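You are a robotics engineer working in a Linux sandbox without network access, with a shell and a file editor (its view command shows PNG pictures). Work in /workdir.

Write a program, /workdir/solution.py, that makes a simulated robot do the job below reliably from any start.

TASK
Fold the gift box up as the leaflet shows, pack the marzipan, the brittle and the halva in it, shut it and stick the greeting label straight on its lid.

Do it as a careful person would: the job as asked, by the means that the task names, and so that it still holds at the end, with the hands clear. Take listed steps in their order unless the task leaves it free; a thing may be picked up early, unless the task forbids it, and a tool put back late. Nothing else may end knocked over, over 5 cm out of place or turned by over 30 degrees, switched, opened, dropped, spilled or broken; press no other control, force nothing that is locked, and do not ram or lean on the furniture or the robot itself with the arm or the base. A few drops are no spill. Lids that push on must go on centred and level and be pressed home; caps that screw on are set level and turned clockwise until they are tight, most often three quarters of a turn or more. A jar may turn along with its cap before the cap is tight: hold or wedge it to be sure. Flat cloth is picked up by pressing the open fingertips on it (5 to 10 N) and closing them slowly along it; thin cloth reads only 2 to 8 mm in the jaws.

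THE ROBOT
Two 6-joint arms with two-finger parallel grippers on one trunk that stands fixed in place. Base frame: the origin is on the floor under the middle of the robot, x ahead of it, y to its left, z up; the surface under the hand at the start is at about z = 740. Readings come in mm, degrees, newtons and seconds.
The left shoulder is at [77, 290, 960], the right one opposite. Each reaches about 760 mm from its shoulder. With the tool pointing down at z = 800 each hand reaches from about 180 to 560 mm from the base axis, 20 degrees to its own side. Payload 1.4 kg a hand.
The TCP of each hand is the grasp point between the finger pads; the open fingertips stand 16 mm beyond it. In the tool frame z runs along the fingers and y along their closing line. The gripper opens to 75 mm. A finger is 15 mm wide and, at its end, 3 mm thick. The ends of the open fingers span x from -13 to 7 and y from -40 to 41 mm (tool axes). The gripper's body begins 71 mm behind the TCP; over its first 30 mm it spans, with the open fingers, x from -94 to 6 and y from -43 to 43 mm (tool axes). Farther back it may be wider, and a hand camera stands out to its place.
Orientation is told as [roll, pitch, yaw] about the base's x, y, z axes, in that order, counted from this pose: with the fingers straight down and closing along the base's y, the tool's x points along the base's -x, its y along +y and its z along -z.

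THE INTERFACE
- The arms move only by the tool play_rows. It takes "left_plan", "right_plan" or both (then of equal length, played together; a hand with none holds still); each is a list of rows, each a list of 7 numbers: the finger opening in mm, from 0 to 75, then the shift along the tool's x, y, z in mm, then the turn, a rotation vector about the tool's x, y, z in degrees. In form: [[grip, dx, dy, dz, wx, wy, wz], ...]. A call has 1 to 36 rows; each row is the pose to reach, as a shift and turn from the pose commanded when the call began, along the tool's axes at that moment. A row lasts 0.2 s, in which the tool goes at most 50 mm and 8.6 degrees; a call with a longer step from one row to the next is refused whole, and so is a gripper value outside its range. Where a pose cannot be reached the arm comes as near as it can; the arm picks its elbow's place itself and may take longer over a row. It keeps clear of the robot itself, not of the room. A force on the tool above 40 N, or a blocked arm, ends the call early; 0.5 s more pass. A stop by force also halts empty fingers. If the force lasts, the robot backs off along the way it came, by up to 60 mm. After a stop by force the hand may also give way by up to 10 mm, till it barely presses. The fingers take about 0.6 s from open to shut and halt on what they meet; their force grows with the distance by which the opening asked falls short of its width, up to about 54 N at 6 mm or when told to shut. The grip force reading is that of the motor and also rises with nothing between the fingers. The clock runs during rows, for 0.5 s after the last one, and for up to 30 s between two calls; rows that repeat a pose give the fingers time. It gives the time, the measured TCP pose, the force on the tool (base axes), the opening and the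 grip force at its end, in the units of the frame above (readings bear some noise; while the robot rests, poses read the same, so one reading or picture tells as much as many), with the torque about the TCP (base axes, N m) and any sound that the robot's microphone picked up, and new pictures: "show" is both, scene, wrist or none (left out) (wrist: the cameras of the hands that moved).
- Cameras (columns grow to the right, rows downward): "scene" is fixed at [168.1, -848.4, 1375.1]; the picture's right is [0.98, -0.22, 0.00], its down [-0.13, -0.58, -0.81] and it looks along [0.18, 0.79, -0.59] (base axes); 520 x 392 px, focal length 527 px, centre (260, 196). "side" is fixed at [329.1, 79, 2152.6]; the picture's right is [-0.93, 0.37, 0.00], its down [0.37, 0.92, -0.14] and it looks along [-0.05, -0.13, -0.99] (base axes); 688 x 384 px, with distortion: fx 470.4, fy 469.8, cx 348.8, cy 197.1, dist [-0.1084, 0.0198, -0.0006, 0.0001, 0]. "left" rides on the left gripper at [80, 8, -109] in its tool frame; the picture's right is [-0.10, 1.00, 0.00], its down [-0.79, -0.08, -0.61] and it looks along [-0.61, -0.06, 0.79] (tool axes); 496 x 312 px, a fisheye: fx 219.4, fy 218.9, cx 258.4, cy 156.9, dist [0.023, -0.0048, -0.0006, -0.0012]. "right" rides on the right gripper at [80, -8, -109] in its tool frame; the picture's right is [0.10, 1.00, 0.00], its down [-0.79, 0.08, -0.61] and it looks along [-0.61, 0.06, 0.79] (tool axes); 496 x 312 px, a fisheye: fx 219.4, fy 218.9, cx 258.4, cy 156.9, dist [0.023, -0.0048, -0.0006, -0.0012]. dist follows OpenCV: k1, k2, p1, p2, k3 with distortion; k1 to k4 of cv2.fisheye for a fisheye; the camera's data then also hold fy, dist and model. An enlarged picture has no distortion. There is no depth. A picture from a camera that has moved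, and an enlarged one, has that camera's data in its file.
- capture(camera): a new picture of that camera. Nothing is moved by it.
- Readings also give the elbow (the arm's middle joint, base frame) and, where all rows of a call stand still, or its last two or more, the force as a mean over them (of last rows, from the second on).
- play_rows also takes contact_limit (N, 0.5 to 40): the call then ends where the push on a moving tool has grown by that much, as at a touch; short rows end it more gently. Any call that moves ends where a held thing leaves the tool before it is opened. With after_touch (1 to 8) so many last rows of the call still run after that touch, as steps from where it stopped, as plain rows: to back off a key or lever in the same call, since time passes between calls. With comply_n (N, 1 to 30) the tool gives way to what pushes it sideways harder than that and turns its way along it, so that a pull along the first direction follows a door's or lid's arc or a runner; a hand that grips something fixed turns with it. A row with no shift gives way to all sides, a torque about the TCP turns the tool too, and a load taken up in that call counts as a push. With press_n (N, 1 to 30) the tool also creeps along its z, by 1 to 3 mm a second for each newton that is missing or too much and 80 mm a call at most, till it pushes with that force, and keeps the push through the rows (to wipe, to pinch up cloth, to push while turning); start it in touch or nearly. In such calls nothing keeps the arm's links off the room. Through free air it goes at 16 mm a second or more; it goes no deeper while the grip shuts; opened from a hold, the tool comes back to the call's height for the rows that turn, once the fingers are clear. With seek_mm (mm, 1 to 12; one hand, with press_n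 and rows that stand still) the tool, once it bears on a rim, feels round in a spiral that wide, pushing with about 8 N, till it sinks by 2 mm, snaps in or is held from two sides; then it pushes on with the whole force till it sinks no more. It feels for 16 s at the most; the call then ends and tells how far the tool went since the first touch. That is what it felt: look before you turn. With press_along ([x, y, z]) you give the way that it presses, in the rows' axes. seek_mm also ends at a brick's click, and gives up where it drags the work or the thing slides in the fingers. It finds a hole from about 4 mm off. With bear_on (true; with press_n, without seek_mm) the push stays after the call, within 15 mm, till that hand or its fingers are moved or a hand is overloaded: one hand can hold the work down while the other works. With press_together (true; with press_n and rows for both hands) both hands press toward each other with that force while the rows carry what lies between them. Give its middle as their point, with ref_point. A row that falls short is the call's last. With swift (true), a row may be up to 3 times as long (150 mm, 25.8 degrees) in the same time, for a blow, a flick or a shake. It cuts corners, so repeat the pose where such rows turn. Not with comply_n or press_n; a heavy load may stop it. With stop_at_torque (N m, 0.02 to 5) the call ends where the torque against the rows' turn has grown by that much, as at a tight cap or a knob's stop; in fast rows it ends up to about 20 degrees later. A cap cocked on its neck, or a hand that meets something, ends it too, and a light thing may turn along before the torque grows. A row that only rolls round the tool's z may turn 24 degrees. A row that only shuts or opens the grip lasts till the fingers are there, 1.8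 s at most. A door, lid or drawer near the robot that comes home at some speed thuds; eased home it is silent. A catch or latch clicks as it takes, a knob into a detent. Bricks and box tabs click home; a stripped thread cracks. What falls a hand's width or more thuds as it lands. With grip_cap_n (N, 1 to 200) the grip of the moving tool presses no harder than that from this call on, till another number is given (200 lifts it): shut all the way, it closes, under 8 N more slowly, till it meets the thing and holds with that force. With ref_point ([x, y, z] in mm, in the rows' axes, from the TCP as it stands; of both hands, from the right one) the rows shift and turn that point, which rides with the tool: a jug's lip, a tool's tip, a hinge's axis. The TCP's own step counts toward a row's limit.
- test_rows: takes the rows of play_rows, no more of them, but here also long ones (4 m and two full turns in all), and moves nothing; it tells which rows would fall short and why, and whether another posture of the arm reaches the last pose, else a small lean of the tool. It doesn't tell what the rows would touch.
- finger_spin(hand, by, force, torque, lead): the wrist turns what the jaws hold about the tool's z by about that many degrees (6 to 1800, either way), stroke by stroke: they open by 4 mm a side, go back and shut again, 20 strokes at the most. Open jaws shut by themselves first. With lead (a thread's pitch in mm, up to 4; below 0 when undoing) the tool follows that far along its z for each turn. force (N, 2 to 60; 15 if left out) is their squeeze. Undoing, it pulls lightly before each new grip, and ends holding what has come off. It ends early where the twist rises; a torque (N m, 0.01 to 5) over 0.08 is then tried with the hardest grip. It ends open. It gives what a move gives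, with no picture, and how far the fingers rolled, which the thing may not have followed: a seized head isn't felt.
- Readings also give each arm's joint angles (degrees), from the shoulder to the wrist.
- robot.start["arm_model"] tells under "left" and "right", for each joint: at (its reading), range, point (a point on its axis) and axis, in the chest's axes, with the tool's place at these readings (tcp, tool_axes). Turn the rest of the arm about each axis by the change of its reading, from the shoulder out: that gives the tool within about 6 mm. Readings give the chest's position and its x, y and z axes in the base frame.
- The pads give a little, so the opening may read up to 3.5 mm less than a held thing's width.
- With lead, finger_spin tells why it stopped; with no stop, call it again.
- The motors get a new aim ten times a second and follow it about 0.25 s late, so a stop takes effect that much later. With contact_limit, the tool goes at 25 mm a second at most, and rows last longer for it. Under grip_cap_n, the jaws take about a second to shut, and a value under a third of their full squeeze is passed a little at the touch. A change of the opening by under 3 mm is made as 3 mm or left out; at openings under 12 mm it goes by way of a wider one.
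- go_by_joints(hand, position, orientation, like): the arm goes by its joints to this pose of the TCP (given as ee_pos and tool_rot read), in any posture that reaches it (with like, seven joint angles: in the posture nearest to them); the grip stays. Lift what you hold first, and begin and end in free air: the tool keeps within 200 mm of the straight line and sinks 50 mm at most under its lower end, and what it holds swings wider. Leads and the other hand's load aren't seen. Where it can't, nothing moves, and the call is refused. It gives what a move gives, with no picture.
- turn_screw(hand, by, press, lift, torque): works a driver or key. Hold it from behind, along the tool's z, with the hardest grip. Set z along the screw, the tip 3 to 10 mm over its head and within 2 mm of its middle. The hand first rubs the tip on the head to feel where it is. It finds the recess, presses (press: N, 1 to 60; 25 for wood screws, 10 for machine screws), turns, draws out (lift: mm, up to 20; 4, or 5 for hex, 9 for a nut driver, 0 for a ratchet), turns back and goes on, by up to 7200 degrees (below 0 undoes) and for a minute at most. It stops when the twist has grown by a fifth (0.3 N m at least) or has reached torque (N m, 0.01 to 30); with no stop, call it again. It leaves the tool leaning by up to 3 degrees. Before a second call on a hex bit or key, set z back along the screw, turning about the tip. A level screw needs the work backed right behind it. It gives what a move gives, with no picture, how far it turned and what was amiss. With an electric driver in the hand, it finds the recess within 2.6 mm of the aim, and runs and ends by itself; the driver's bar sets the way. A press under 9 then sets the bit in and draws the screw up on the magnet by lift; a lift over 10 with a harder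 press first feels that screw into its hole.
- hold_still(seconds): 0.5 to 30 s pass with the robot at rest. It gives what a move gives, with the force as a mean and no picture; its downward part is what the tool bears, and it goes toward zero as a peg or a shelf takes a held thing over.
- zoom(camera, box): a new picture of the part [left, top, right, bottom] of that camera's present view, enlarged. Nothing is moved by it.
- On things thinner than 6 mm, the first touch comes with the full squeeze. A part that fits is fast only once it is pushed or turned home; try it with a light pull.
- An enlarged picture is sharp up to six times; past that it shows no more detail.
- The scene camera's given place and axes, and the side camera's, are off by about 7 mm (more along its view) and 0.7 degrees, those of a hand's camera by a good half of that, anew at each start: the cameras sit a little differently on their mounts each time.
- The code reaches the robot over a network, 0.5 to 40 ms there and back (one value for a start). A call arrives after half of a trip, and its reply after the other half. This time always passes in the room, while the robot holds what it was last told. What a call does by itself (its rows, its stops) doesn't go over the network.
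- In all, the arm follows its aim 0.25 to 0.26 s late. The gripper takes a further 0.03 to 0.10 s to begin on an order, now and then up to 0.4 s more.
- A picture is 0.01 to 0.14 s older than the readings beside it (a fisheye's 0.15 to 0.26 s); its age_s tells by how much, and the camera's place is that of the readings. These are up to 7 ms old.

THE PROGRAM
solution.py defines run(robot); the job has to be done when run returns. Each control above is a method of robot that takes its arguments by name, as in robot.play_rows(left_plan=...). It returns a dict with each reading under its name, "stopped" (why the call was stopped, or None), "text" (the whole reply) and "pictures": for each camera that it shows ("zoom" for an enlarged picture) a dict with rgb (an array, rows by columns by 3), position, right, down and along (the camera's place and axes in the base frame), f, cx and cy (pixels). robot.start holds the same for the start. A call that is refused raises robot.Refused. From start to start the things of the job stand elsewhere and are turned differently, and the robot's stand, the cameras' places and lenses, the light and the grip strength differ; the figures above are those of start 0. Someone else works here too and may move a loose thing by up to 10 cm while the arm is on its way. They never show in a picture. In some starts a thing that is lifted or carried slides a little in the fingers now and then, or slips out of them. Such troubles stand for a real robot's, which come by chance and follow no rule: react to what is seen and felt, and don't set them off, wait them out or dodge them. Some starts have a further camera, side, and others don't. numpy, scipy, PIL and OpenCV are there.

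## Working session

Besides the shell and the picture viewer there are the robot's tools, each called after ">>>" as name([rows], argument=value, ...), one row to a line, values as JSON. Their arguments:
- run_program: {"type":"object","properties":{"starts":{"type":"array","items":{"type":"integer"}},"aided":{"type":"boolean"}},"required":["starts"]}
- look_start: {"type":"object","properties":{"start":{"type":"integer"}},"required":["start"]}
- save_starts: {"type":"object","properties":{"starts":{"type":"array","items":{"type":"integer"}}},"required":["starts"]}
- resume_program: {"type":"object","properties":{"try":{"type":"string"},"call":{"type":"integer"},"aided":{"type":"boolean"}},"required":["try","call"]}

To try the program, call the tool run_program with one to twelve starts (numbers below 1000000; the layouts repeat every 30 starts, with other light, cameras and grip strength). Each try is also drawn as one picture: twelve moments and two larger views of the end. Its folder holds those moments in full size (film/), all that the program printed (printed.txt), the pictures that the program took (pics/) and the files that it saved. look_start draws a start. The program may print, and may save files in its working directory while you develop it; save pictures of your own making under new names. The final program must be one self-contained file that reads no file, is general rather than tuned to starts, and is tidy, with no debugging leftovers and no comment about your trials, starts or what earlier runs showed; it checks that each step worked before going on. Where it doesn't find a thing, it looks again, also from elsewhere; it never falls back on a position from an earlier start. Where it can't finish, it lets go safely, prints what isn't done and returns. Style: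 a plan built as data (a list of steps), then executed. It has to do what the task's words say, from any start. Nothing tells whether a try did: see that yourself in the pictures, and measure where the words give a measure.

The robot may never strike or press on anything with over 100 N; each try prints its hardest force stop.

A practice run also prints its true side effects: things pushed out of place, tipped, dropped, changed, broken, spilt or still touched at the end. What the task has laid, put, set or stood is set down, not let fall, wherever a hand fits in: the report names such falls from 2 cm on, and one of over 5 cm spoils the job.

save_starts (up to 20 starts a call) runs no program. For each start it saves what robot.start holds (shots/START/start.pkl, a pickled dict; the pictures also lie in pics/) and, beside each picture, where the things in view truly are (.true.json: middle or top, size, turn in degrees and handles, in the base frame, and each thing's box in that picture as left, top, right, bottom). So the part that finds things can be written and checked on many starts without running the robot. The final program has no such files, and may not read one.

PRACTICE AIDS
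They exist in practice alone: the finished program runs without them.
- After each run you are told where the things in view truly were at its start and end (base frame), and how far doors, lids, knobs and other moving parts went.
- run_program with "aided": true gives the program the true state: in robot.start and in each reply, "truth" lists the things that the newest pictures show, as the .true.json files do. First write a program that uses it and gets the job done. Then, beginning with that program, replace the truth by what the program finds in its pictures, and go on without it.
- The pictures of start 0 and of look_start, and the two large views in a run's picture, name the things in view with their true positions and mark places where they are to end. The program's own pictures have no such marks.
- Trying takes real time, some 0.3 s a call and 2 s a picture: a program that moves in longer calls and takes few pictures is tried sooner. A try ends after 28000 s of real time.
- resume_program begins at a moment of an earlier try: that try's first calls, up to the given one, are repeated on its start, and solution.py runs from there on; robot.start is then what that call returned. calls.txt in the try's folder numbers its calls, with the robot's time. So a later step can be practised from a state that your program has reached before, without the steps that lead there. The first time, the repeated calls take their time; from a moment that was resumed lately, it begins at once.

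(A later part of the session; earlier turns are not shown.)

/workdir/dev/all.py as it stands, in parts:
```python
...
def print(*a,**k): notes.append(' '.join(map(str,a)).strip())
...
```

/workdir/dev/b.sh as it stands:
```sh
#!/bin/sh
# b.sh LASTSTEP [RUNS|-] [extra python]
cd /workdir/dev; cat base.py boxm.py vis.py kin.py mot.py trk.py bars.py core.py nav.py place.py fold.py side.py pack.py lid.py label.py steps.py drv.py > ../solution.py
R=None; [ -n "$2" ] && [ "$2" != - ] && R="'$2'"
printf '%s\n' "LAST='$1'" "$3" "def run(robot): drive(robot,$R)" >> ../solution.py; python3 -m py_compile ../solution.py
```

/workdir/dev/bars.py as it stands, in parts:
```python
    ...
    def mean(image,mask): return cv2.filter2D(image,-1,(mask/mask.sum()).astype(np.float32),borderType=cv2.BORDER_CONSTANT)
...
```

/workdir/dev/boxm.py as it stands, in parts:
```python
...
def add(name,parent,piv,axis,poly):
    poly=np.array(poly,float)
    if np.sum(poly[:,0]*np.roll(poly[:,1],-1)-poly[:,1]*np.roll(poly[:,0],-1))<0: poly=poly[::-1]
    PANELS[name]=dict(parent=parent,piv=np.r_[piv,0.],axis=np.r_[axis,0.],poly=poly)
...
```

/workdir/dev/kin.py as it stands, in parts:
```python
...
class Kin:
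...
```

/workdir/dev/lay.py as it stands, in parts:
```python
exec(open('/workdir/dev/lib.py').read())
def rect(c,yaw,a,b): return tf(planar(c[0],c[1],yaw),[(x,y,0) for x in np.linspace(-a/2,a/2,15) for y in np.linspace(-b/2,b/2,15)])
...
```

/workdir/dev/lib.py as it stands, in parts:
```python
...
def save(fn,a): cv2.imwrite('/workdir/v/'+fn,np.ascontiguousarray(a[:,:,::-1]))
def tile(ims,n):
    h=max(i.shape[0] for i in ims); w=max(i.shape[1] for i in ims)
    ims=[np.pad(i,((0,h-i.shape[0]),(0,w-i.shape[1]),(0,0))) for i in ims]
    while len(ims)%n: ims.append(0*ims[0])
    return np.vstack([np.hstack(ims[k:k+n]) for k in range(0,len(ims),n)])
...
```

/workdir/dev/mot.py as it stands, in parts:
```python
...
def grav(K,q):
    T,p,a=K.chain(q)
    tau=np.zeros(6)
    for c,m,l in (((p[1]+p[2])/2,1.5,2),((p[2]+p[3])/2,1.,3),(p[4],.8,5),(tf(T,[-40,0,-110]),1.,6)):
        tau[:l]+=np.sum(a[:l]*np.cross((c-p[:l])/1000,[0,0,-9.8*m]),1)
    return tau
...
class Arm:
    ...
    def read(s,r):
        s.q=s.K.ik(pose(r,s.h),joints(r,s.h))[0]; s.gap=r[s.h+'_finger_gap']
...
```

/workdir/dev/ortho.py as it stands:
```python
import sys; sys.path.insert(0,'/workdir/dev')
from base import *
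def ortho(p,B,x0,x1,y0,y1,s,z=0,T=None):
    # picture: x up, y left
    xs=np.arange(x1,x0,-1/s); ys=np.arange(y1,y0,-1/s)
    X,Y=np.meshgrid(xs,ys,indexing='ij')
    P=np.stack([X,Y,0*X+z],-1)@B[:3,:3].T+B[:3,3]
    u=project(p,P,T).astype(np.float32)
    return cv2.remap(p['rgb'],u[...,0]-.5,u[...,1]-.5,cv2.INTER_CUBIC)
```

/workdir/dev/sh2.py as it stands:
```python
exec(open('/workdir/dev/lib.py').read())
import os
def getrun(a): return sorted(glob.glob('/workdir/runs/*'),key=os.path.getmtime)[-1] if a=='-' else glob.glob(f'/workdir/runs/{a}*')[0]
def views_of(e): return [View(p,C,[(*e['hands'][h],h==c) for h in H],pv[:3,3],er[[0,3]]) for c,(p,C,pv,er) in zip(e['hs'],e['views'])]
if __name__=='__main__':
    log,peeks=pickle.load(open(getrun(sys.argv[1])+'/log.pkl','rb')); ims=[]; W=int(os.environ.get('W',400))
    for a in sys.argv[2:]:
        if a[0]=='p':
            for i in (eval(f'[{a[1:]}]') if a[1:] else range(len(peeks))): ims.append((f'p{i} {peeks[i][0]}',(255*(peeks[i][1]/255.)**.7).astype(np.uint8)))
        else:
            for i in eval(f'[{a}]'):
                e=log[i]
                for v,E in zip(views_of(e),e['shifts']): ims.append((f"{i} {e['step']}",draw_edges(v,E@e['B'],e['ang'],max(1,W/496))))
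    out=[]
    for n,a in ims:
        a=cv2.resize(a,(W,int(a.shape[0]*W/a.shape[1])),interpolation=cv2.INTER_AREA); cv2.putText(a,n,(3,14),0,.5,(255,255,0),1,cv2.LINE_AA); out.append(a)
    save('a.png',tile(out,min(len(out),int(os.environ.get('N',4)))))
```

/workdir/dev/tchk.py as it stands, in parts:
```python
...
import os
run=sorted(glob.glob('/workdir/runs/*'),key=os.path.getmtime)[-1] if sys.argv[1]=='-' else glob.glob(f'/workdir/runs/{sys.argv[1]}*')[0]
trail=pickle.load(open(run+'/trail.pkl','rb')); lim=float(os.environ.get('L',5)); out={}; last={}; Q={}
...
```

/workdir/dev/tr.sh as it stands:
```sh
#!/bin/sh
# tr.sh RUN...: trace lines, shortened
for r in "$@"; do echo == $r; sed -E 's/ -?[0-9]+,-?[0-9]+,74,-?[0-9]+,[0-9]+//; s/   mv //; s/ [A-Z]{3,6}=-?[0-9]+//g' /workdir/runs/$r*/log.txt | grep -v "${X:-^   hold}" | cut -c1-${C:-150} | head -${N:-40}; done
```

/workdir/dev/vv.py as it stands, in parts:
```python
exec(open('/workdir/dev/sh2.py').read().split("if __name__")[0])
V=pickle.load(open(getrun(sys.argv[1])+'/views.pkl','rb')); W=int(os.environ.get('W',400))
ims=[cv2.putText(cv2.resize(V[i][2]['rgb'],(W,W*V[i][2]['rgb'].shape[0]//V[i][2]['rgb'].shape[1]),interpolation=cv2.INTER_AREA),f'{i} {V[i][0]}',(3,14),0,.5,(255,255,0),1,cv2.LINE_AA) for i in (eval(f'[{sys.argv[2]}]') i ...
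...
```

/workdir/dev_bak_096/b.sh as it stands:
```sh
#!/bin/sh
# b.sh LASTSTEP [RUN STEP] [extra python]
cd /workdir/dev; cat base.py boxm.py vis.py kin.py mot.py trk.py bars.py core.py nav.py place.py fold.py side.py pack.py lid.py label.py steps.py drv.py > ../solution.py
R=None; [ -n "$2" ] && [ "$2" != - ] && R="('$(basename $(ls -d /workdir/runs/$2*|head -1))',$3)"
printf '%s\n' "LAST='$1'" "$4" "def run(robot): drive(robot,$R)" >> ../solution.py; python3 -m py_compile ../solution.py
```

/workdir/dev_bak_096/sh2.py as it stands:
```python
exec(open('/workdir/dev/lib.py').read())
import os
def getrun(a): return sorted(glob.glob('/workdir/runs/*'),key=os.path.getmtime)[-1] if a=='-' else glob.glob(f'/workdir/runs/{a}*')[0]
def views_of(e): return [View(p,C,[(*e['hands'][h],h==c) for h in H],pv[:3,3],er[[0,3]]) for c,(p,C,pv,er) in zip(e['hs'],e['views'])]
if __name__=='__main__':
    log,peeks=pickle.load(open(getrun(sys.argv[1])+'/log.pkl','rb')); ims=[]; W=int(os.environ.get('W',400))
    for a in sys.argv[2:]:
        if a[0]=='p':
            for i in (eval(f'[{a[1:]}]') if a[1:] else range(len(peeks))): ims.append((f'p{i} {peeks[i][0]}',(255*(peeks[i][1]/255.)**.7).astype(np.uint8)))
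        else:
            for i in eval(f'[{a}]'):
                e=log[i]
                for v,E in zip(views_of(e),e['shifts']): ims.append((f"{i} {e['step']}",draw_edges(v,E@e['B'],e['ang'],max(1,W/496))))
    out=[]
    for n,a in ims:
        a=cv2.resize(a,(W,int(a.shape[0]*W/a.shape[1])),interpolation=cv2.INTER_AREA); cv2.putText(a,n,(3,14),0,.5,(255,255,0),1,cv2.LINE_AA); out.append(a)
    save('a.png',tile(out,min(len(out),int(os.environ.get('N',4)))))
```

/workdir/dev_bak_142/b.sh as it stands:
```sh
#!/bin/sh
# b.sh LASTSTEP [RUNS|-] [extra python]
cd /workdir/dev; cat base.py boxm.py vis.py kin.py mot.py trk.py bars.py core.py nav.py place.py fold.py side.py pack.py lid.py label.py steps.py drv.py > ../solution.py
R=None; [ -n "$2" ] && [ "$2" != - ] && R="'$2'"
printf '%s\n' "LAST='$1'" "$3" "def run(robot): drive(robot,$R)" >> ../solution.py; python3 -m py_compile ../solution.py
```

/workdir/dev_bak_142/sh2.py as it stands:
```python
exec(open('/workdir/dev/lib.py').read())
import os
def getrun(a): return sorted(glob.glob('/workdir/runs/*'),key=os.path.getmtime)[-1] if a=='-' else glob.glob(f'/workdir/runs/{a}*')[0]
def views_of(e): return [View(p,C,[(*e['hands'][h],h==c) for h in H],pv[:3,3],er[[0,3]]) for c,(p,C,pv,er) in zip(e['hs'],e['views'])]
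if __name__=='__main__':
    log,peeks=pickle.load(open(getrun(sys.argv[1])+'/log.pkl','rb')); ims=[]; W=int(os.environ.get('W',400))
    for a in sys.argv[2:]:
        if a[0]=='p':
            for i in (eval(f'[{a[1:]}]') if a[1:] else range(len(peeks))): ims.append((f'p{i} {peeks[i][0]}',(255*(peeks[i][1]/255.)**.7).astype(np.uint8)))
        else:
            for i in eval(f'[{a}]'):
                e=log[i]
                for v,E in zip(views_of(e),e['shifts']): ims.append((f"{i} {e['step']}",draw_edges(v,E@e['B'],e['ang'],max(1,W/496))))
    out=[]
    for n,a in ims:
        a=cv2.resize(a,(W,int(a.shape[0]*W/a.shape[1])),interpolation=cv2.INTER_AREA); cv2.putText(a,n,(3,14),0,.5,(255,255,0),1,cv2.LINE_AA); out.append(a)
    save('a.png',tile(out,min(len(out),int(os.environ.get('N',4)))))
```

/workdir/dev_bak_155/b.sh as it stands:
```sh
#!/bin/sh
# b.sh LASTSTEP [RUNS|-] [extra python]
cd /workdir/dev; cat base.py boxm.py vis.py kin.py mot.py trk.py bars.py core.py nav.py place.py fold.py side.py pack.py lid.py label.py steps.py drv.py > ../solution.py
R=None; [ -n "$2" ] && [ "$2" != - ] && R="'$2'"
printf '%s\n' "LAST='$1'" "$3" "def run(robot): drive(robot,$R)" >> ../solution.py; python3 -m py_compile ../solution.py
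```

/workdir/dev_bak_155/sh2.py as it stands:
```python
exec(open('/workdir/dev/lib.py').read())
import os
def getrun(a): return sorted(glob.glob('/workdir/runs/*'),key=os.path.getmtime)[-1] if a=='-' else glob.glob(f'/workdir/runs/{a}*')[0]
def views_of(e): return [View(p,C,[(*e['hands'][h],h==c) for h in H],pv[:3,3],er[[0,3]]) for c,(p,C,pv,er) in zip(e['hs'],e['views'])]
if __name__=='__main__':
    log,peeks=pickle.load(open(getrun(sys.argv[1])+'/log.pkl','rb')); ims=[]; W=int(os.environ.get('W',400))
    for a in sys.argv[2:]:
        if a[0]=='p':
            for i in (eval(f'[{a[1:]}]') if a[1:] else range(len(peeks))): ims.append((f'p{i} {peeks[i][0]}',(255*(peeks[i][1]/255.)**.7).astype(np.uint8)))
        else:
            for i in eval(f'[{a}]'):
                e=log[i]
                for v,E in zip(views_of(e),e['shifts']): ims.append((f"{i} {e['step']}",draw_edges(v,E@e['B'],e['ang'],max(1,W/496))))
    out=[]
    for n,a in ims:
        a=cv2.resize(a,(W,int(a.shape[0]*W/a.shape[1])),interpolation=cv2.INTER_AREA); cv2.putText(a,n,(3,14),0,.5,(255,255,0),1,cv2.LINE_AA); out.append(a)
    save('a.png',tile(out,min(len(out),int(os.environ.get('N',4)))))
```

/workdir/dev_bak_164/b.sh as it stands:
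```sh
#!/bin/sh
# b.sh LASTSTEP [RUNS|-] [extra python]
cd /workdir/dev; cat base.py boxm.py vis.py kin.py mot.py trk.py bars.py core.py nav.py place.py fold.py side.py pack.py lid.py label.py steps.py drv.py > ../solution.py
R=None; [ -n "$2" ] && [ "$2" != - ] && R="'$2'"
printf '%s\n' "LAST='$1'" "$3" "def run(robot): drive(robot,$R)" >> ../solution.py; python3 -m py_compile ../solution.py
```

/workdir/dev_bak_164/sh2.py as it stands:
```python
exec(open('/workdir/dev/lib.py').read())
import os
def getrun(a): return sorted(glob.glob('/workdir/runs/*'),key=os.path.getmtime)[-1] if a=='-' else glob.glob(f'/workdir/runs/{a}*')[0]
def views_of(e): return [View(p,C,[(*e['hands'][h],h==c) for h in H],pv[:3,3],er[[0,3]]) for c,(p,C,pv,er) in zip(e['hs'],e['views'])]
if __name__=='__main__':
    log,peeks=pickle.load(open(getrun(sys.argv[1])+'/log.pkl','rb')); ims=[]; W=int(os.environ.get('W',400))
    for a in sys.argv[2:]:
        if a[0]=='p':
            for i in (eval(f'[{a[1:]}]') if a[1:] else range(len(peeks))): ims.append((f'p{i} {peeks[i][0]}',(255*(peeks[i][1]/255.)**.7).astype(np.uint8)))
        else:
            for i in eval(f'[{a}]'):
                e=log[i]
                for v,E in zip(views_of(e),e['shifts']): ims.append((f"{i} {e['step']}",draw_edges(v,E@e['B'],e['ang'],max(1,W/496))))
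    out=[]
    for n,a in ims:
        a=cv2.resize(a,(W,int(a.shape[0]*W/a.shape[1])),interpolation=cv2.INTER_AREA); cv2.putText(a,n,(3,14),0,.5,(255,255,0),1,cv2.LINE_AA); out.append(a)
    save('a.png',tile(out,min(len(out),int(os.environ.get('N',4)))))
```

View /workdir/v/b.png

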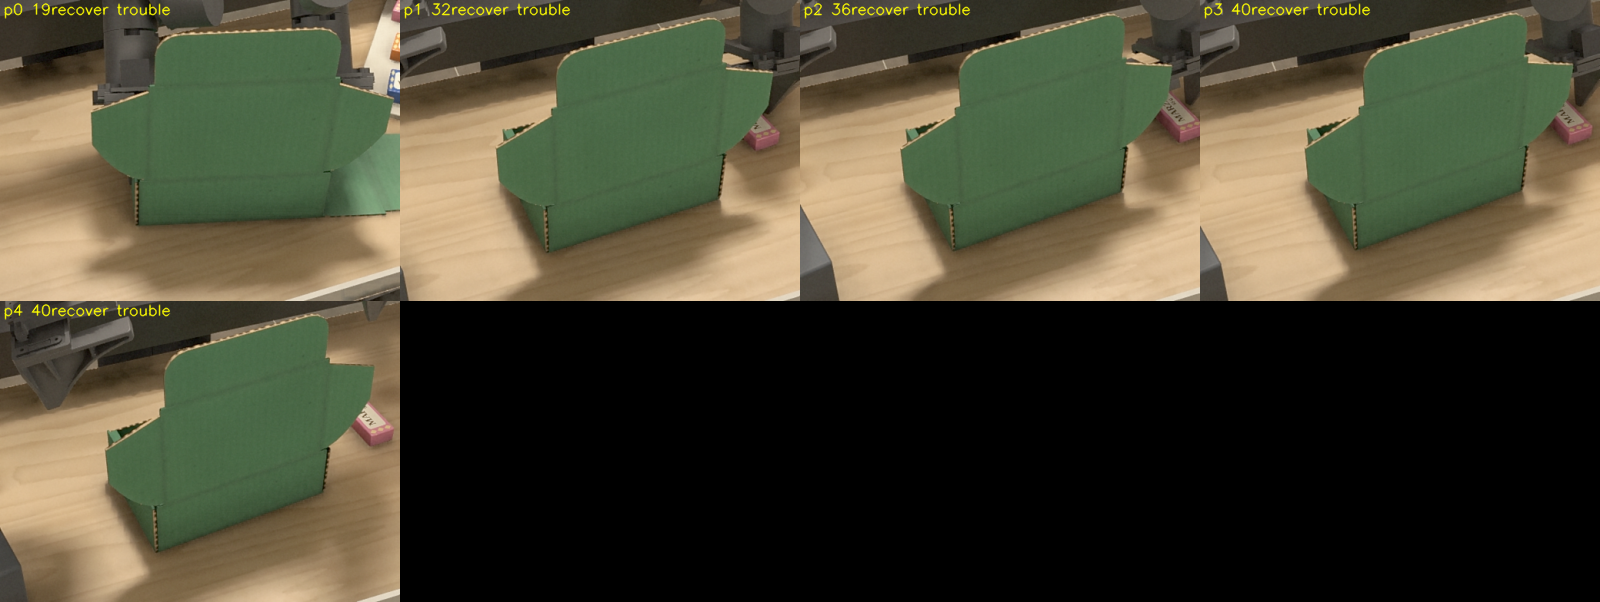

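```bash
cd /workdir && grep "   hold" runs/174_start5/log.txt | head -12; cat > dev/vw.py <<'E'
"""vw.py RUN STEPPREFIX [first:last]: tiles the views taken in these steps"""
exec(open('/workdir/dev/lib.py').read())
import os
V=[v for v in pickle.load(open(glob.glob(f'/workdir/runs/{sys.argv[1]}*')[0]+'/views.pkl','rb')) if v[0].startswith(tuple(sys.argv[2].split(',')))]
if len(sys.argv)>3: V=eval(f'V[{sys.argv[3]}]')
W=int(os.environ.get('W',400)); out=[]
for i,v in enumerate(V):
    a=cv2.resize((255*(v[2]['rgb']/255.)**.7).astype(np.uint8),(W,int(W*v[2]['rgb'].shape[0]/v[2]['rgb'].shape[1])),interpolation=cv2.INTER_AREA); cv2.putText(a,f'{i} {v[0]} {v[1]}',(3,14),0,.5,(255,255,0),1,cv2.LINE_AA); out.append(a)
save('a.png',tile(out,min(len(out),int(os.environ.get('N',4)))))
E
python3 dev/vw.py 174_start5 31,32,36 ; sed -n 296,305p runs/174_start5/calls.txt | cut -c1-250
```

```text
   hold 2.9 -1.2 -2,4,21
   hold 3.1 -1.6 -6,5,24
   hold 3.4 -1.4 -2,3,19
   hold 3.1 -0.7 2,0,19
   hold -0.0 -0.9 -6,-2,20
   hold 1.0 -1.4 -6,-3,20
   hold 2.9 -1.0 -5,4,20
296 675.8 s play_rows
297 678.4 s play_rows
298 682.7 s play_rows
299 682.8 s capture
300 686.0 s play_rows
301 687.5 s play_rows
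302 687.5 s capture
303 689.2 s play_rows
304 689.2 s zoom
305 689.2 s capture
```

View /workdir/v/a.png

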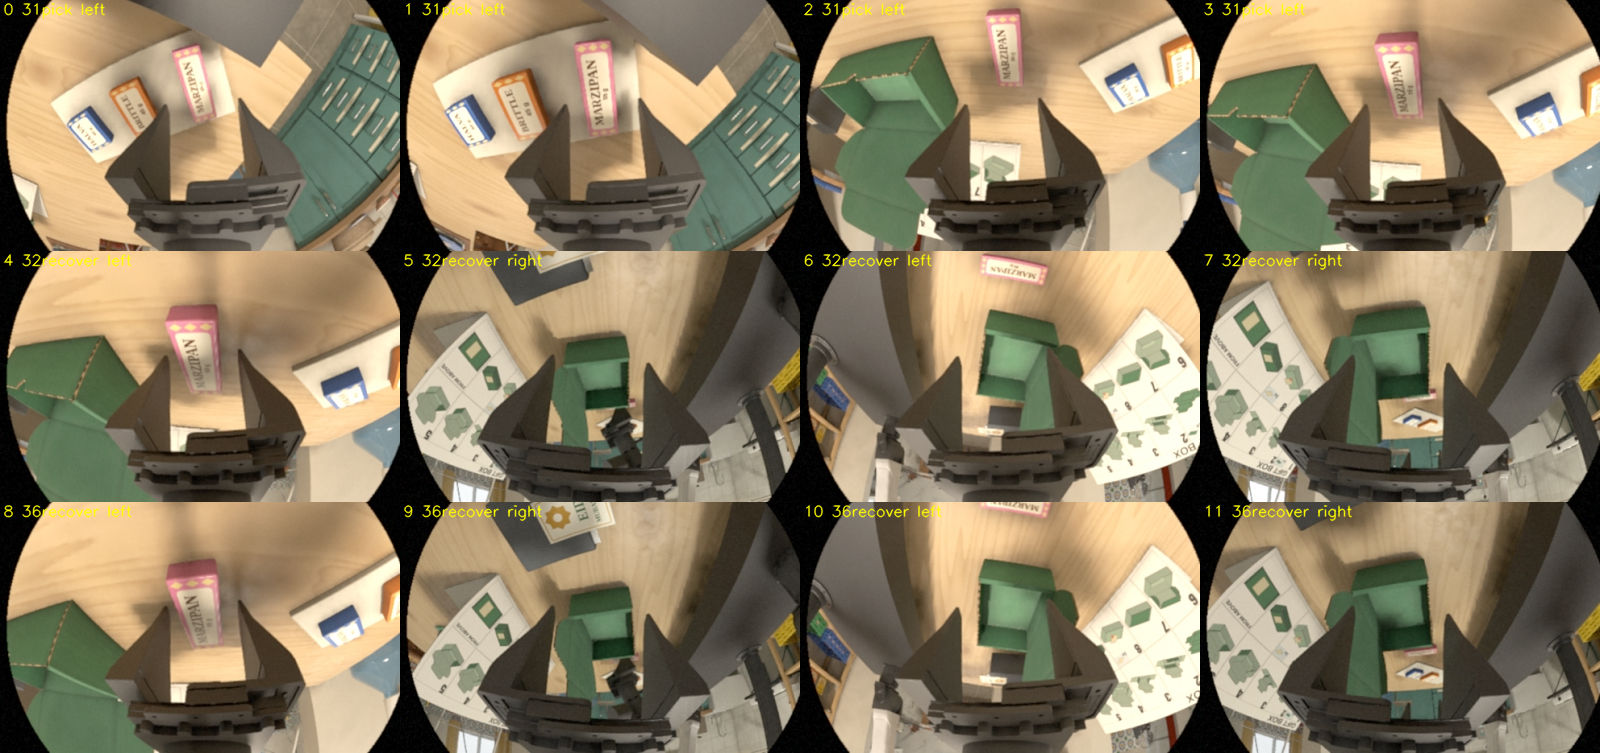

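```bash
cd /workdir && dev/b.sh pick 174 'MAXT=0; PEEK=0
def reach(s,h,T,aim=None):
    if aim is None: return Job.reach(s,h,T)
    for z in (28,20,14,10,7,4,2,0):
        s.move(mm=4,hold=2,**{h:up(aim,z)}); print("   step",z,ints(tf(s.arm[h].pose(),TIP)),ints(s.bot.err(h)),ints(s.bot.r[h+"_wrist_force"]),s.arm[h].q.round(),(s.arm[h].qc-s.arm[h].q).round(1),round(body_room(s.arm[h].pose())))
    s.peek("down",cam="side" if "side" in s.cams else "scene",at=(-50,150,30)); return True
Dev.reach=reach'
```

```text
(no output)
```

>>> resume_program(try="174_start5", call=326, aided=true)

```text
start 5: the program ran to its end; ended at 743 s after 19 calls; force stops 2, the hardest at 40 N; side effects: eid marzipan is still touched; picture: runs/177_start5/film.png
truly, at the start (base frame, mm): gift box middle [242.0, -21.0, 741.0], turned -92.0 degrees; marzipan middle [218.0, 426.0, 757.0], turned -143.0 degrees; gift box inside top [246.0, -21.0, 743.0], turned -92.0 degrees; brittle middle [271.0, 364.0, 756.0], turned -139.0 degrees; halva middle [324.0, 302.0, 757.0], turned -135.0 degrees; greeting label middle [380.0, -342.0, 815.0], turned -79.0 degrees; gift box back wall middle [336.0, -24.0, 741.0], turned to -0.0 degrees (shut 90.0, open 0.0); gift box right outer wall middle [239.0, -151.0, 741.0], turned to 0.0 degrees (shut 90.0, open 0.0); gift box front wall middle [150.0, -18.0, 741.0], turned to 0.0 degrees (shut 90.0, open 0.0); gift box right back ear middle [330.0, -146.0, 741.0], turned to 0.0 degrees (shut 90.0, open 0.0); gift box left outer wall middle [246.0, 109.0, 741.0], turned to 0.0 degrees (shut 90.0, open 0.0); gift box right wall top middle [238.0, -186.0, 741.0], turned to 0.0 degrees (shut 90.0, open 0.0); gift box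 left back ear middle [338.0, 99.0, 741.0], turned to 0.0 degrees (shut 90.0, open 0.0); gift box right front ear middle [147.0, -141.0, 741.0], turned to -0.0 degrees (shut 90.0, open 0.0); sweets board middle [271.0, 364.0, 744.0], turned -139.0 degrees; gift box lid middle [427.0, -27.0, 741.0], turned to -0.0 degrees (shut 90.0, open 0.0)
truly, at the end (base frame, mm): gift box middle [359.0, -52.0, 741.0], turned -85.0 degrees; marzipan middle [318.0, 154.0, 782.0], turned -175.0 degrees; gift box inside top [363.0, -52.0, 743.0], turned -85.0 degrees; brittle middle [280.0, 375.0, 756.0], turned -133.0 degrees; halva middle [340.0, 319.0, 757.0], turned -129.0 degrees; greeting label middle [380.0, -342.0, 815.0], turned -79.0 degrees; gift box left outer wall middle [351.0, 46.0, 773.0], turned to 89.6 degrees (shut 90.0, open 0.0); gift box left wall top middle [351.0, 43.0, 805.0], turned to 89.1 degrees (shut 90.0, open 0.0); gift box left inner wall middle [351.0, 39.0, 774.0], turned to 90.2 degrees (shut 90.0, open 0.0); gift box left back ear middle [385.0, 46.0, 772.0], turned to 89.5 degrees (shut 90.0, open 0.0); gift box left lid wing middle [410.0, 63.0, 865.0], turned to -1.0 degrees (shut 90.0, open 0.0); gift box right lid wing middle [430.0, -157.0, 865.0], turned to -0.9 degrees (shut 90.0, open 0.0); label feeder middle [419.0, -334.0, 777.0], turned -79.0 degrees; gift box right wall top middle [368.0, -147.0, 805.0], turned to 79.4 degrees (shut 90.0, open 0.0); gift box front wall middle [298.0, -58.0, 773.0], turned to 90.4 degrees (shut 90.0, open 0.0); gift box back wall middle [421.0, -47.0, 773.0], turned to 90.2 degrees (shut 90.0, open 0.0)
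truly, parts that move: gift box back wall turns from 90 (shut) to 0 (open) degrees: -0 at the start, -0 to 136.9 on the way, 90.2 at the end; gift box right outer wall turns from 90 (shut) to 0 (open) degrees: 0 at the start, 0 to 90.4 on the way, 89.7 at the end; gift box front wall turns from 90 (shut) to 0 (open) degrees: 0 at the start, 0 to 147 on the way, 90.4 at the end; gift box right back ear turns from 90 (shut) to 0 (open) degrees: 0 at the start, 0 to 142.4 on the way, 89.6 at the end; gift box left outer wall turns from 90 (shut) to 0 (open) degrees: 0 at the start, -0.3 to 90.4 on the way, 89.6 at the end; gift box right wall top turns from 90 (shut) to 0 (open) degrees: 0 at the start, 0 to 81.6 on the way, 79.4 at the end; gift box left back ear turns from 90 (shut) to 0 (open) degrees: 0 at the start, -3.8 to 148 on the way, 89.5 at the end; gift box right front ear turns from 90 (shut) to 0 (open) degrees: -0 at the start, -29.2 to 148.7 on the way, 89.6 at the end
END 35pick 345 []
```

```bash
cd /workdir && N=32 C=170 dev/tr.sh 177
```

```text
== 177
   spot marzipan 0.95 -2,3,3 e -2,1,-1
   reach -4,1,-2
   spot marzipan 0.95 0,-1,1 e -4,1,-2
   step 28 330,150,770 -1,0,-1 -6,2,2 [ 31.  17. 135.  12. 102.  33.] [-0.2  0.9 -0.9 -0.8  0.7 -0.5] 21
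   step 20 328,152,761 -3,2,-2 0,-1,2 [ 31.  19. 136.  10. 103.  33.] [-0.   0.9  0.7 -1.   0.7 -0.5] 18
   step 14 328,152,754 -2,3,-2 -0,1,4 [ 31.  20. 137.   8. 103.  33.] [ 0.   1.   0.3 -0.2 -0.  -0.4] 17
   step 10 331,149,753 0,-1,-0 -4,3,3 [ 31.  21. 136.   7. 102.  33.] [ 0.1  0.9 -0.8 -0.9 -0.9 -0.5] 20
   step 7 327,151,748 -4,1,-2 2,-1,3 [ 31.  22. 137.   7. 102.  33.] [-0.1  1.   0.5 -0.9 -0.5 -0.6] 16
   step 4 330,149,746 -0,-0,-0 -4,2,2 [ 31.  22. 137.   6. 103.  33.] [-0.1  1.  -0.9 -0.9  0.8 -0.6] 19
   step 2 331,150,745 0,0,0 -1,-2,4 [ 31.  23. 137.   5. 103.  33.] [-0.2  1.   0.2 -1.1  0.7 -0.6] 20
   step 0 331,150,745 0,0,2 -0,-1,11 [ 31.  22. 137.   5. 103.  33.] [-0.3  1.5  1.  -1.2  0.1 -0.5] 19
   gap 31.6 0,-22,0 True 60
35 pick marzipan @ 345 359,-52,5,0 earBL=90 earFL=90 front=90 innerL=90 outerL=90 topL=89 topR=79
```

```bash
cd /workdir && sed -n 88,93p runs/174_start9/calls.txt; dev/b.sh 'XX' 174 'MAXT=0; PEEK=0; TSTEP=("7l","16"); TRACE=(2,"front","earFR","earBL","back"); TPEEK=dict(size=170,at=(0,0,40)); DQ=1
_perform=Dev.perform
def perform(s,name,*a):
    _perform(s,name,*a)
    if s.count in (7,16): raise Finished
Dev.perform=perform'
```

```text
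88 183.2 s play_rows
89 184.6 s play_rows
90 188.1 s play_rows
91 188.1 s zoom
92 188.2 s capture
93 188.2 s capture
```

>>> resume_program(try="174_start9", call=178, aided=true)

```text
start 9: the program ran to its end; ended at 442 s after 100 calls; force stops 0; side effects: eid box is still touched; picture: runs/178_start9/film.png
truly, at the start (base frame, mm): gift box middle [295.0, -152.0, 741.0], turned -67.0 degrees; marzipan middle [382.0, 201.0, 757.0], turned 37.0 degrees; gift box inside top [299.0, -150.0, 743.0], turned -67.0 degrees; brittle middle [328.0, 263.0, 756.0], turned 41.0 degrees; halva middle [275.0, 325.0, 757.0], turned 45.0 degrees; greeting label middle [431.0, -374.0, 815.0], turned -119.0 degrees; gift box back wall middle [381.0, -116.0, 741.0], turned to -0.0 degrees (shut 90.0, open 0.0); gift box right back ear middle [427.0, -229.0, 741.0], turned to 0.0 degrees (shut 90.0, open 0.0); gift box right outer wall middle [345.0, -271.0, 741.0], turned to 0.0 degrees (shut 90.0, open 0.0); gift box lid middle [465.0, -80.0, 741.0], turned to -0.0 degrees (shut 90.0, open 0.0); gift box right wall top middle [359.0, -304.0, 741.0], turned to 0.0 degrees (shut 90.0, open 0.0); gift box front wall middle [210.0, -187.0, 741.0], turned to 0.0 degrees (shut 90.0, open 0.0); gift box right lid wing middle [509.0, -182.0, 741.0], turned to 0.0 degrees (shut 90.0, open 0.0); gift box left back ear middle [333.0, -3.0, 741.0], turned to 0.0 degrees (shut 90.0, open 0.0); gift box right front ear middle [258.0, -300.0, 741.0], turned to -0.0 degrees (shut 90.0, open 0.0); gift box left inner wall middle [218.0, 32.0, 741.0], turned to 0.0 degrees (shut 90.0, open 0.0)
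truly, at the end (base frame, mm): gift box middle [417.0, -109.0, 741.0], turned -99.0 degrees; marzipan middle [383.0, 204.0, 757.0], turned 38.0 degrees; gift box inside top [421.0, -109.0, 743.0], turned -99.0 degrees; brittle middle [329.0, 265.0, 756.0], turned 42.0 degrees; halva middle [274.0, 326.0, 757.0], turned 46.0 degrees; greeting label middle [431.0, -375.0, 815.0], turned -119.0 degrees; gift box right front ear middle [365.0, -198.0, 774.0], turned to 87.4 degrees (shut 90.0, open 0.0); gift box right back ear middle [449.0, -211.0, 780.0], turned to 87.9 degrees (shut 90.0, open 0.0); gift box right outer wall middle [396.0, -237.0, 742.0], turned to 0.0 degrees (shut 90.0, open 0.0); gift box front wall middle [353.0, -99.0, 773.0], turned to 84.7 degrees (shut 90.0, open 0.0); gift box back wall middle [489.0, -120.0, 771.0], turned to 68.0 degrees (shut 90.0, open 0.0); gift box right wall top middle [391.0, -271.0, 742.0], turned to 1.0 degrees (shut 90.0, open 0.0); gift box right inner wall middle [386.0, -305.0, 743.0], turned to 0.8 degrees (shut 90.0, open 0.0); gift box lid middle [524.0, -126.0, 855.0], turned to -1.4 degrees (shut 90.0, open 0.0); gift box left front ear middle [395.0, -8.0, 774.0], turned to 87.6 degrees (shut 90.0, open 0.0); gift box right lid wing middle [507.0, -235.0, 856.0], turned to 0.3 degrees (shut 90.0, open 0.0)
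truly, parts that move: gift box back wall turns from 90 (shut) to 0 (open) degrees: -0 at the start, -0 to 138.2 on the way, 68 at the end; gift box right back ear turns from 90 (shut) to 0 (open) degrees: 0 at the start, -0.1 to 149 on the way, 87.9 at the end; gift box right outer wall turns from 90 (shut) to 0 (open) degrees: 0 at the start, -1.4 to 0.6 on the way, 0 at the end; gift box lid turns from 90 (shut) to 0 (open) degrees: -0 at the start, -1.6 to -0 on the way, -1.4 at the end; gift box right wall top turns from 90 (shut) to 0 (open) degrees: 0 at the start, 0 to 1.2 on the way, 1 at the end; gift box front wall turns from 90 (shut) to 0 (open) degrees: 0 at the start, 0 to 150.7 on the way, 84.7 at the end; gift box right lid wing turns from 90 (shut) to 0 (open) degrees: 0 at the start, 0 to 0.4 on the way, 0.3 at the end; gift box left back ear turns from 90 (shut) to 0 (open) degrees: 0 at the start, -3.7 to 148.2 on the way, 87.5 at the end
END 16crease_ear 278 []
```

>>> resume_program(try="174_start9", call=73, aided=true)

```text
start 9: the program ran to its end; ended at 201 s after 121 calls; force stops 0; side effects: eid box is still touched; eid box right front ear is still touched; eid label feed is still touched; picture: runs/179_start9/film.png
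truly, at the start (base frame, mm): gift box middle [295.0, -152.0, 741.0], turned -67.0 degrees; marzipan middle [382.0, 201.0, 757.0], turned 37.0 degrees; gift box inside top [299.0, -150.0, 743.0], turned -67.0 degrees; brittle middle [328.0, 263.0, 756.0], turned 41.0 degrees; halva middle [275.0, 325.0, 757.0], turned 45.0 degrees; greeting label middle [431.0, -374.0, 815.0], turned -119.0 degrees; gift box back wall middle [381.0, -116.0, 741.0], turned to -0.0 degrees (shut 90.0, open 0.0); gift box right back ear middle [427.0, -229.0, 741.0], turned to 0.0 degrees (shut 90.0, open 0.0); gift box right outer wall middle [345.0, -271.0, 741.0], turned to 0.0 degrees (shut 90.0, open 0.0); gift box lid middle [465.0, -80.0, 741.0], turned to -0.0 degrees (shut 90.0, open 0.0); gift box right wall top middle [359.0, -304.0, 741.0], turned to 0.0 degrees (shut 90.0, open 0.0); gift box front wall middle [210.0, -187.0, 741.0], turned to 0.0 degrees (shut 90.0, open 0.0); gift box right lid wing middle [509.0, -182.0, 741.0], turned to 0.0 degrees (shut 90.0, open 0.0); gift box left back ear middle [333.0, -3.0, 741.0], turned to 0.0 degrees (shut 90.0, open 0.0); gift box right front ear middle [258.0, -300.0, 741.0], turned to -0.0 degrees (shut 90.0, open 0.0); gift box left inner wall middle [218.0, 32.0, 741.0], turned to 0.0 degrees (shut 90.0, open 0.0)
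truly, at the end (base frame, mm): gift box middle [407.0, -114.0, 743.0], turned -97.0 degrees; marzipan middle [383.0, 204.0, 757.0], turned 38.0 degrees; gift box inside top [411.0, -114.0, 745.0], turned -97.0 degrees; brittle middle [329.0, 265.0, 756.0], turned 42.0 degrees; halva middle [274.0, 326.0, 757.0], turned 46.0 degrees; greeting label middle [431.0, -374.0, 815.0], turned -119.0 degrees; gift box right front ear middle [325.0, -214.0, 782.0], turned to 58.2 degrees (shut 90.0, open 0.0); gift box back wall middle [476.0, -123.0, 772.0], turned to 77.5 degrees (shut 90.0, open 0.0); gift box left back ear middle [484.0, -1.0, 772.0], turned to 13.6 degrees (shut 90.0, open 0.0); gift box left outer wall middle [423.0, 15.0, 744.0], turned to 0.9 degrees (shut 90.0, open 0.0); gift box right outer wall middle [391.0, -243.0, 743.0], turned to 0.7 degrees (shut 90.0, open 0.0); gift box right wall top middle [386.0, -277.0, 744.0], turned to 0.9 degrees (shut 90.0, open 0.0); gift box left wall top middle [428.0, 50.0, 744.0], turned to 0.9 degrees (shut 90.0, open 0.0); gift box front wall middle [323.0, -103.0, 765.0], turned to 39.4 degrees (shut 90.0, open 0.0); gift box right inner wall middle [382.0, -311.0, 745.0], turned to 1.0 degrees (shut 90.0, open 0.0); gift box left front ear middle [339.0, 18.0, 765.0], turned to 1.1 degrees (shut 90.0, open 0.0)
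truly, parts that move: gift box back wall turns from 90 (shut) to 0 (open) degrees: -0 at the start, -0 to 138.2 on the way, 77.5 at the end; gift box right back ear turns from 90 (shut) to 0 (open) degrees: 0 at the start, -0.1 to 60.5 on the way, 5.7 at the end; gift box right outer wall turns from 90 (shut) to 0 (open) degrees: 0 at the start, -1.4 to 0.7 on the way, 0.7 at the end; gift box lid turns from 90 (shut) to 0 (open) degrees: -0 at the start, -0 to -0 on the way, -0 at the end; gift box right wall top turns from 90 (shut) to 0 (open) degrees: 0 at the start, 0 to 1 on the way, 0.9 at the end; gift box front wall turns from 90 (shut) to 0 (open) degrees: 0 at the start, -1.4 to 39.4 on the way, 39.4 at the end; gift box right lid wing turns from 90 (shut) to 0 (open) degrees: 0 at the start, 0 to 0.4 on the way, 0.4 at the end; gift box left back ear turns from 90 (shut) to 0 (open) degrees: 0 at the start, -3.7 to 59.5 on the way, 13.6 at the end
END 8recover 194 ['7lift_front@191']
```

```bash
cd /workdir && N=22 C=170 dev/tr.sh 178;  N=60 C=170 dev/tr.sh 179 | tail -14; W=320 N=5 python3 dev/sh2.py 178 p0,1,2,3,4,5,6,7,8,9
```

```text
== 178
    0 416,-109,-9,0  back=70.7 earBL=13.4 earFR=87.5 front=83.9 95,123,27 e4,-0,8 F0,1,2 F-3,-1,19 dq[ 0.4  2.8 -2.6  0.3  0.8  0.8]
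    2 416,-109,-9,0  back=70.7 earBL=13.4 earFR=87.5 front=83.9 97,122,28 e6,-1,9 F-3,1,2 F-4,-2,19 dq[0.3 0.9 1.2 0.2 0.9 0.4]
    4 416,-109,-9,0  back=70.7 earBL=13.7 earFR=87.5 front=83.9 71,130,8 e-6,1,-17 F5,-1,-4 F-4,-1,20 dq[-0.4 -2.3 -0.4  0.1 -0.8 -0.7]
    6 416,-109,-9,0  back=70.7 earBL=28.8 earFR=87.5 front=83.9 55,130,19 e-8,2,-12 F12,-1,-4 F-4,-2,20 dq[ 0.1 -2.7  1.5 -2.4 -1.3  1.2]
    8 416,-109,-9,0  back=70.7 earBL=37.9 earFR=87.5 front=83.9 49,128,25 e-4,3,-10 F10,-1,-2 F-2,-2,20 dq[ 0.7 -2.4  1.7 -2.  -1.6  1.3]
    10 416,-109,-9,0  back=72.6 earBL=56.8 earFR=87.5 front=83.9 37,120,28 e-7,3,-8 F8,-1,-2 F-4,-3,20 dq[ 0.8 -2.2  1.6 -3.1  0.8  1.7]
    12 416,-109,-9,0  back=73.0 earBL=74.2 earFR=87.4 front=83.9 29,109,29 e-8,2,-7 F6,0,-4 F-3,-2,20 dq[ 0.7 -1.7  0.8 -2.6  0.7  1.5]
    14 416,-109,-9,0  back=73.3 earBL=90.9 earFR=87.4 front=83.9 25,97,27 e-9,1,-8 F7,-1,-4 F-3,-2,20 dq[ 0.6 -1.7  0.8 -3.   0.8  1.4]
    16 416,-109,-9,0  back=73.2 earBL=109.9 earFR=87.4 front=83.9 23,81,21 e-11,-1,-9 F5,-2,-5 F-3,-1,20 dq[ 0.4 -1.8  0.7 -3.1  1.5  1.2]
    18 416,-109,-9,0  back=72.3 earBL=126.9 earFR=87.4 front=83.9 29,70,21 e-8,-0,-4 F0,-0,3 F-3,-1,20 dq[ 0.4  1.2  0.3 -2.7  1.6  1. ]
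    20 416,-109,-9,0  back=68.0 earBL=146.5 earFR=87.4 front=85.3 41,62,15 e-3,1,-2 F1,2,4 F-3,-2,19 dq[ 0.6  1.2  0.6 -2.4  1.9  0.7]
    0 417,-109,-9,0  back=68.0 earBL=148.2 earFR=87.4 front=85.3 44,62,17 e0,1,0 F-3,3,2 F-4,-1,20 dq[ 0.5  1.1 -0.5  0.6  0.3 -0.2]
    2 417,-109,-9,0  back=68.0 earBL=135.6 earFR=87.4 front=84.8 40,68,14 e1,2,-6 F-2,0,-4 F-4,-3,20 dq[-0.4 -1.9 -1.   1.7 -2.  -0.8]
    4 417,-109,-9,0  back=68.0 earBL=113.5 earFR=87.4 front=84.7 36,81,21 e6,3,-2 F-1,1,-4 F-2,-2,19 dq[-0.3 -1.7 -0.9  2.3 -2.3 -1. ]
    6 417,-109,-9,0  back=68.0 earBL=91.5 earFR=87.4 front=84.7 38,96,32 e12,1,8 F-5,2,3 F-3,-1,20 dq[-0.3  1.8 -1.   3.2 -2.4 -1.3]
    8 417,-109,-9,0  back=68.0 earBL=87.5 earFR=87.4 front=84.7 31,106,24 e-0,0,-4 F-3,1,-1 F-3,-1,19 dq[-0.4 -0.5 -1.   1.3 -1.1 -0.8]
    10 417,-109,-9,0  back=68.0 earBL=87.5 earFR=87.4 front=84.7 36,115,26 e-1,0,-5 F-3,-1,-1 F-4,-2,20 dq[-0.5 -0.5 -1.3  1.4 -1.3 -0.8]
    12 417,-109,-9,0  back=68.0 earBL=87.5 earFR=87.4 front=84.7 10,173,79 e1,-0,-3 F5,-2,-2 F-4,-2,18 dq[-0.5 -1.4  0.8  1.4 -1.4 -0.9]
16 crease_ear left B @ 278 417,-109,-9,0 back=68 earBR=88 earFL=88 earFR=87 front=85
    14 403,-110,-8,0  back=78.5 earFR=39.3 front=0.0 -91,-116,41 e-1,1,1 F-2,3,20 F-1,-4,4 dq[ 0.3  1.2  0.5 -2.  -3.7  1.3]
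    16 403,-110,-8,0  back=78.5 earFR=38.4 front=0.0 -91,-117,41 e-0,0,1 F-1,3,21 F0,-2,4 dq[ 0.1  1.1  0.3 -2.  -3.6  1. ]
    18 403,-110,-8,0  back=78.5 earFR=18.4 front=0.0 -92,-127,31 e-1,-1,-1 F-1,4,22 F1,1,2 dq[-0.1  0.8  0.8 -1.   0.2 -0.8]
    20 403,-110,-8,0  back=78.5 earFR=14.4 front=0.0 -94,-146,7 e-4,-2,-1 F-1,3,21 F-0,1,3 dq[-0.2  1.   0.4 -0.9  0.4 -0.5]
    0 403,-110,-8,0  back=78.5 earFR=18.0 front=0.0 -91,-126,13 e-0,-2,1 F-0,2,21 F-2,-4,-3 dq[ 0.8 -1.  -1.  -0.4 -2.4  1.1]
    2 403,-110,-8,0  back=78.5 earFR=35.1 front=0.0 -91,-117,28 e-1,-3,-1 F-1,3,21 F5,-1,-2 dq[ 0.1 -1.3  0.8  0.2 -2.9 -0.4]
    4 403,-110,-8,0  back=78.5 earFR=55.3 front=0.0 -92,-102,44 e-2,-2,-0 F-2,2,22 F4,-1,-3 dq[ 0.1 -1.2  0.7  0.  -2.3 -0.1]
    0 403,-110,-8,0  back=78.5 earBL=13.7 earFR=46.3 front=0.0 -111,-113,24 e-9,-1,-3 F-0,3,21 F-2,-1,3 dq[ 0.2 -0.3  1.8 -3.7 -0.4  0.9]
    2 401,-111,-8,0  back=78.3 earBL=13.7 earFR=57.2 front=-0.0 -112,-110,26 e-10,2,-1 F-0,2,21 F5,1,-0 dq[-0.2 -1.4  0.2 -1.5 -0.2  0.5]
    0 405,-112,-8,0  back=77.8 earBL=13.6 earFR=57.6 front=6.5 -104,-111,31 e-6,0,-1 F-4,5,22 F-5,3,1 dq[-0.4  0.6 -1.  -0.1 -0.6 -0.4]
    2 406,-113,-8,0  back=77.8 earBL=13.6 earFR=57.8 front=20.7 -94,-112,41 e-6,0,1 F-4,4,21 F-6,2,1 dq[-0.5  0.7 -1.1 -0.2 -1.1 -0.2]
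    4 406,-113,-8,0  back=77.8 earBL=13.6 earFR=57.8 front=34.6 -81,-113,48 e-3,-1,3 F-3,4,20 F-7,2,1 dq[-0.4  0.9 -1.3  0.  -1.4  0.1]
   HITCH stopped in row 4 (right hand): the arm was blocked; the commanded pose is now the measured 333,-224,799 F-0,3,5 F1,1,-0
fold the front wall up: stopped in row 4 (right hand): the arm was blocked; the commanded pose is now the measured one
```

View /workdir/v/a.png

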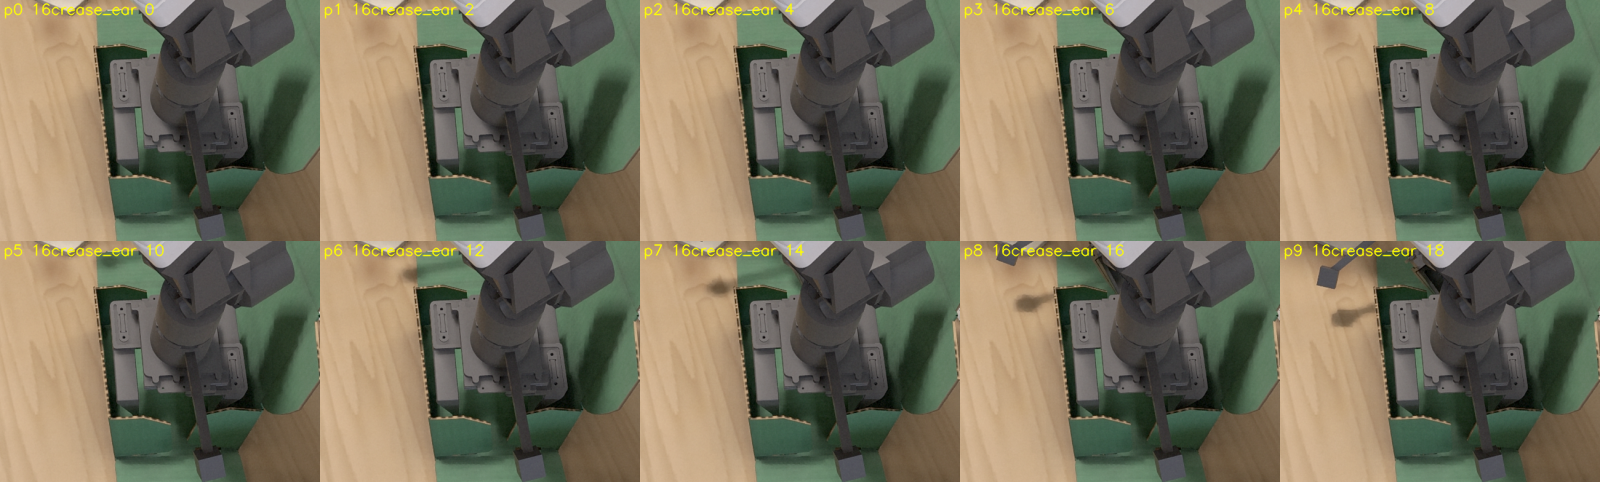

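```bash
cd /workdir && cat dev/kin.py && cat > dev/fr.py <<'E'
exec(open('/workdir/dev/lib.py').read())
rows=[]
for f in glob.glob('/workdir/runs/1[4-7]*/state*.pkl'):
    try: d=pickle.load(open(f,'rb'))
    except Exception as e: continue
    for h,a in d['arm'].items():
        if h in d['holding'] or np.abs(a['load']).max()>0 or a['lost'] or not d['calibrated']: continue
        K=Kin.__new__(Kin); K.__dict__.update(a['K'])
        rows.append((f.split('/')[3].split('start')[1],h,a['q'],a['qc']-a['q'],grav(K,a['q']),a['dead']))
seen=set(); R=[]
for r in rows:
    k=tuple(r[2].round(2))
    if k not in seen: seen.add(k); R.append(r)
print(len(R)); q,dq,g,dead=(np.array([r[i] for r in R]) for i in (2,3,4,5))
for j in range(6):
    e=np.quantile(np.abs(g[:,j]),[0,.15,.35,.6,.8,.93,1])
    print(j,'dead',dead[:,j].mean().round(2),' | '.join(f'{np.abs(g[m,j]).mean():.1f}: {np.quantile(dq[m,j],.1):.2f} {np.quantile(dq[m,j],.9):.2f}' for a,b in zip(e,e[1:]) for m in [(np.abs(g[:,j])>=a)&(np.abs(g[:,j])<=b)]))
E
python3 dev/fr.py
```

```text
JOINTS=(0,1,3,4,5,6)
class Kin:
    def __init__(s,m,chest=960.):
        s.at=np.array(m['at'])[list(JOINTS)]; s.rng=np.array(m['range'])[list(JOINTS)]
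        s.pt=np.array(m['point'])[list(JOINTS)]+[0,0,chest]; s.ax=np.array(m['axis'])[list(JOINTS)]
        s.ax/=np.linalg.norm(s.ax,axis=1)[:,None]
        u,_,v=np.linalg.svd(np.array(m['tool_axes']).T)
        s.T0=T_(u@v,np.array(m['tcp'])+[0,0,chest])
    def chain(s,q):
        T=np.eye(4); pts=[]; axs=[]
        for p,a,d in zip(s.pt,s.ax,np.radians(q-s.at)):
            pts.append(T[:3,:3]@p+T[:3,3]); axs.append(T[:3,:3]@a)
            R=cv2.Rodrigues(a*d)[0]; T=T@T_(R,p-R@p)
        return T@s.T0,np.array(pts),np.array(axs)
    def fk(s,q): return s.chain(q)[0]
    def jac(s,q):
        T,p,a=s.chain(q)
        return T,np.vstack([np.radians(np.cross(a,T[:3,3]-p)).T,a.T])
    def ik(s,G,q,n=30,spare=0):
        """The joints for a pose, and what is missed (mm, degrees). At the end of its reach the tool tilts rather than falls short."""
        q=np.array(q,float); w=np.array([1,1,1,.6,.6,.6]); low,high=s.rng[:,0]+spare*np.array([1,1,6,1,1,1]),s.rng[:,1]-spare
        for _ in range(n):
            T,J=s.jac(q); e=np.r_[G[:3,3]-T[:3,3],np.degrees(cv2.Rodrigues(G[:3,:3]@T[:3,:3].T)[0][:,0])]; J=J*w[:,None]
            for _ in range(3):
                d=np.linalg.solve(J.T@J+.02*np.eye(6),J.T@(e*w)); stuck=((q<=low)&(d<0))|((q>=high)&(d>0))
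                if not stuck.any(): break
                J[:,stuck]=0
            q=np.clip(q+d*min(1,12/max(1e-9,np.abs(d).max())),low,high)
            if np.abs(d).max()<.005: break
        return q,np.linalg.norm(e[:3])+np.linalg.norm(e[3:])/4
def joints(r,h): return np.array(r[h+'_joint angles'])[list(JOINTS)]
1122
0 dead 0.33 0.0: -0.47 0.42 | 0.0: -0.47 0.42 | 0.0: -0.47 0.42 | 0.0: -0.47 0.42 | 0.0: -0.47 0.42 | 0.0: -0.47 0.42
1 dead 1.1 5.9: -1.19 0.78 | 7.6: -1.25 1.13 | 8.2: -1.30 1.03 | 9.3: -1.26 1.35 | 10.7: -1.52 1.43 | 12.2: -1.99 1.42
2 dead 0.91 5.1: -1.18 0.77 | 5.9: -1.37 0.76 | 6.1: -1.35 0.93 | 6.2: -1.40 0.81 | 6.3: -1.40 0.92 | 6.5: -1.64 1.07
3 dead 0.72 0.3: -0.38 1.05 | 0.4: -0.72 0.83 | 0.5: -0.86 0.96 | 0.6: -0.82 0.92 | 0.9: -1.49 1.50 | 1.5: -0.43 2.94
4 dead 0.73 0.0: -1.78 0.93 | 0.1: -0.91 0.69 | 0.1: -0.86 0.74 | 0.1: -0.76 0.68 | 0.2: -0.98 0.86 | 0.2: -1.41 1.08
5 dead 0.6 0.0: -1.00 0.66 | 0.0: -0.94 0.78 | 0.0: -0.85 0.71 | 0.0: -1.31 0.67 | 0.0: -0.91 0.76 | 0.0: -1.05 0.82
```

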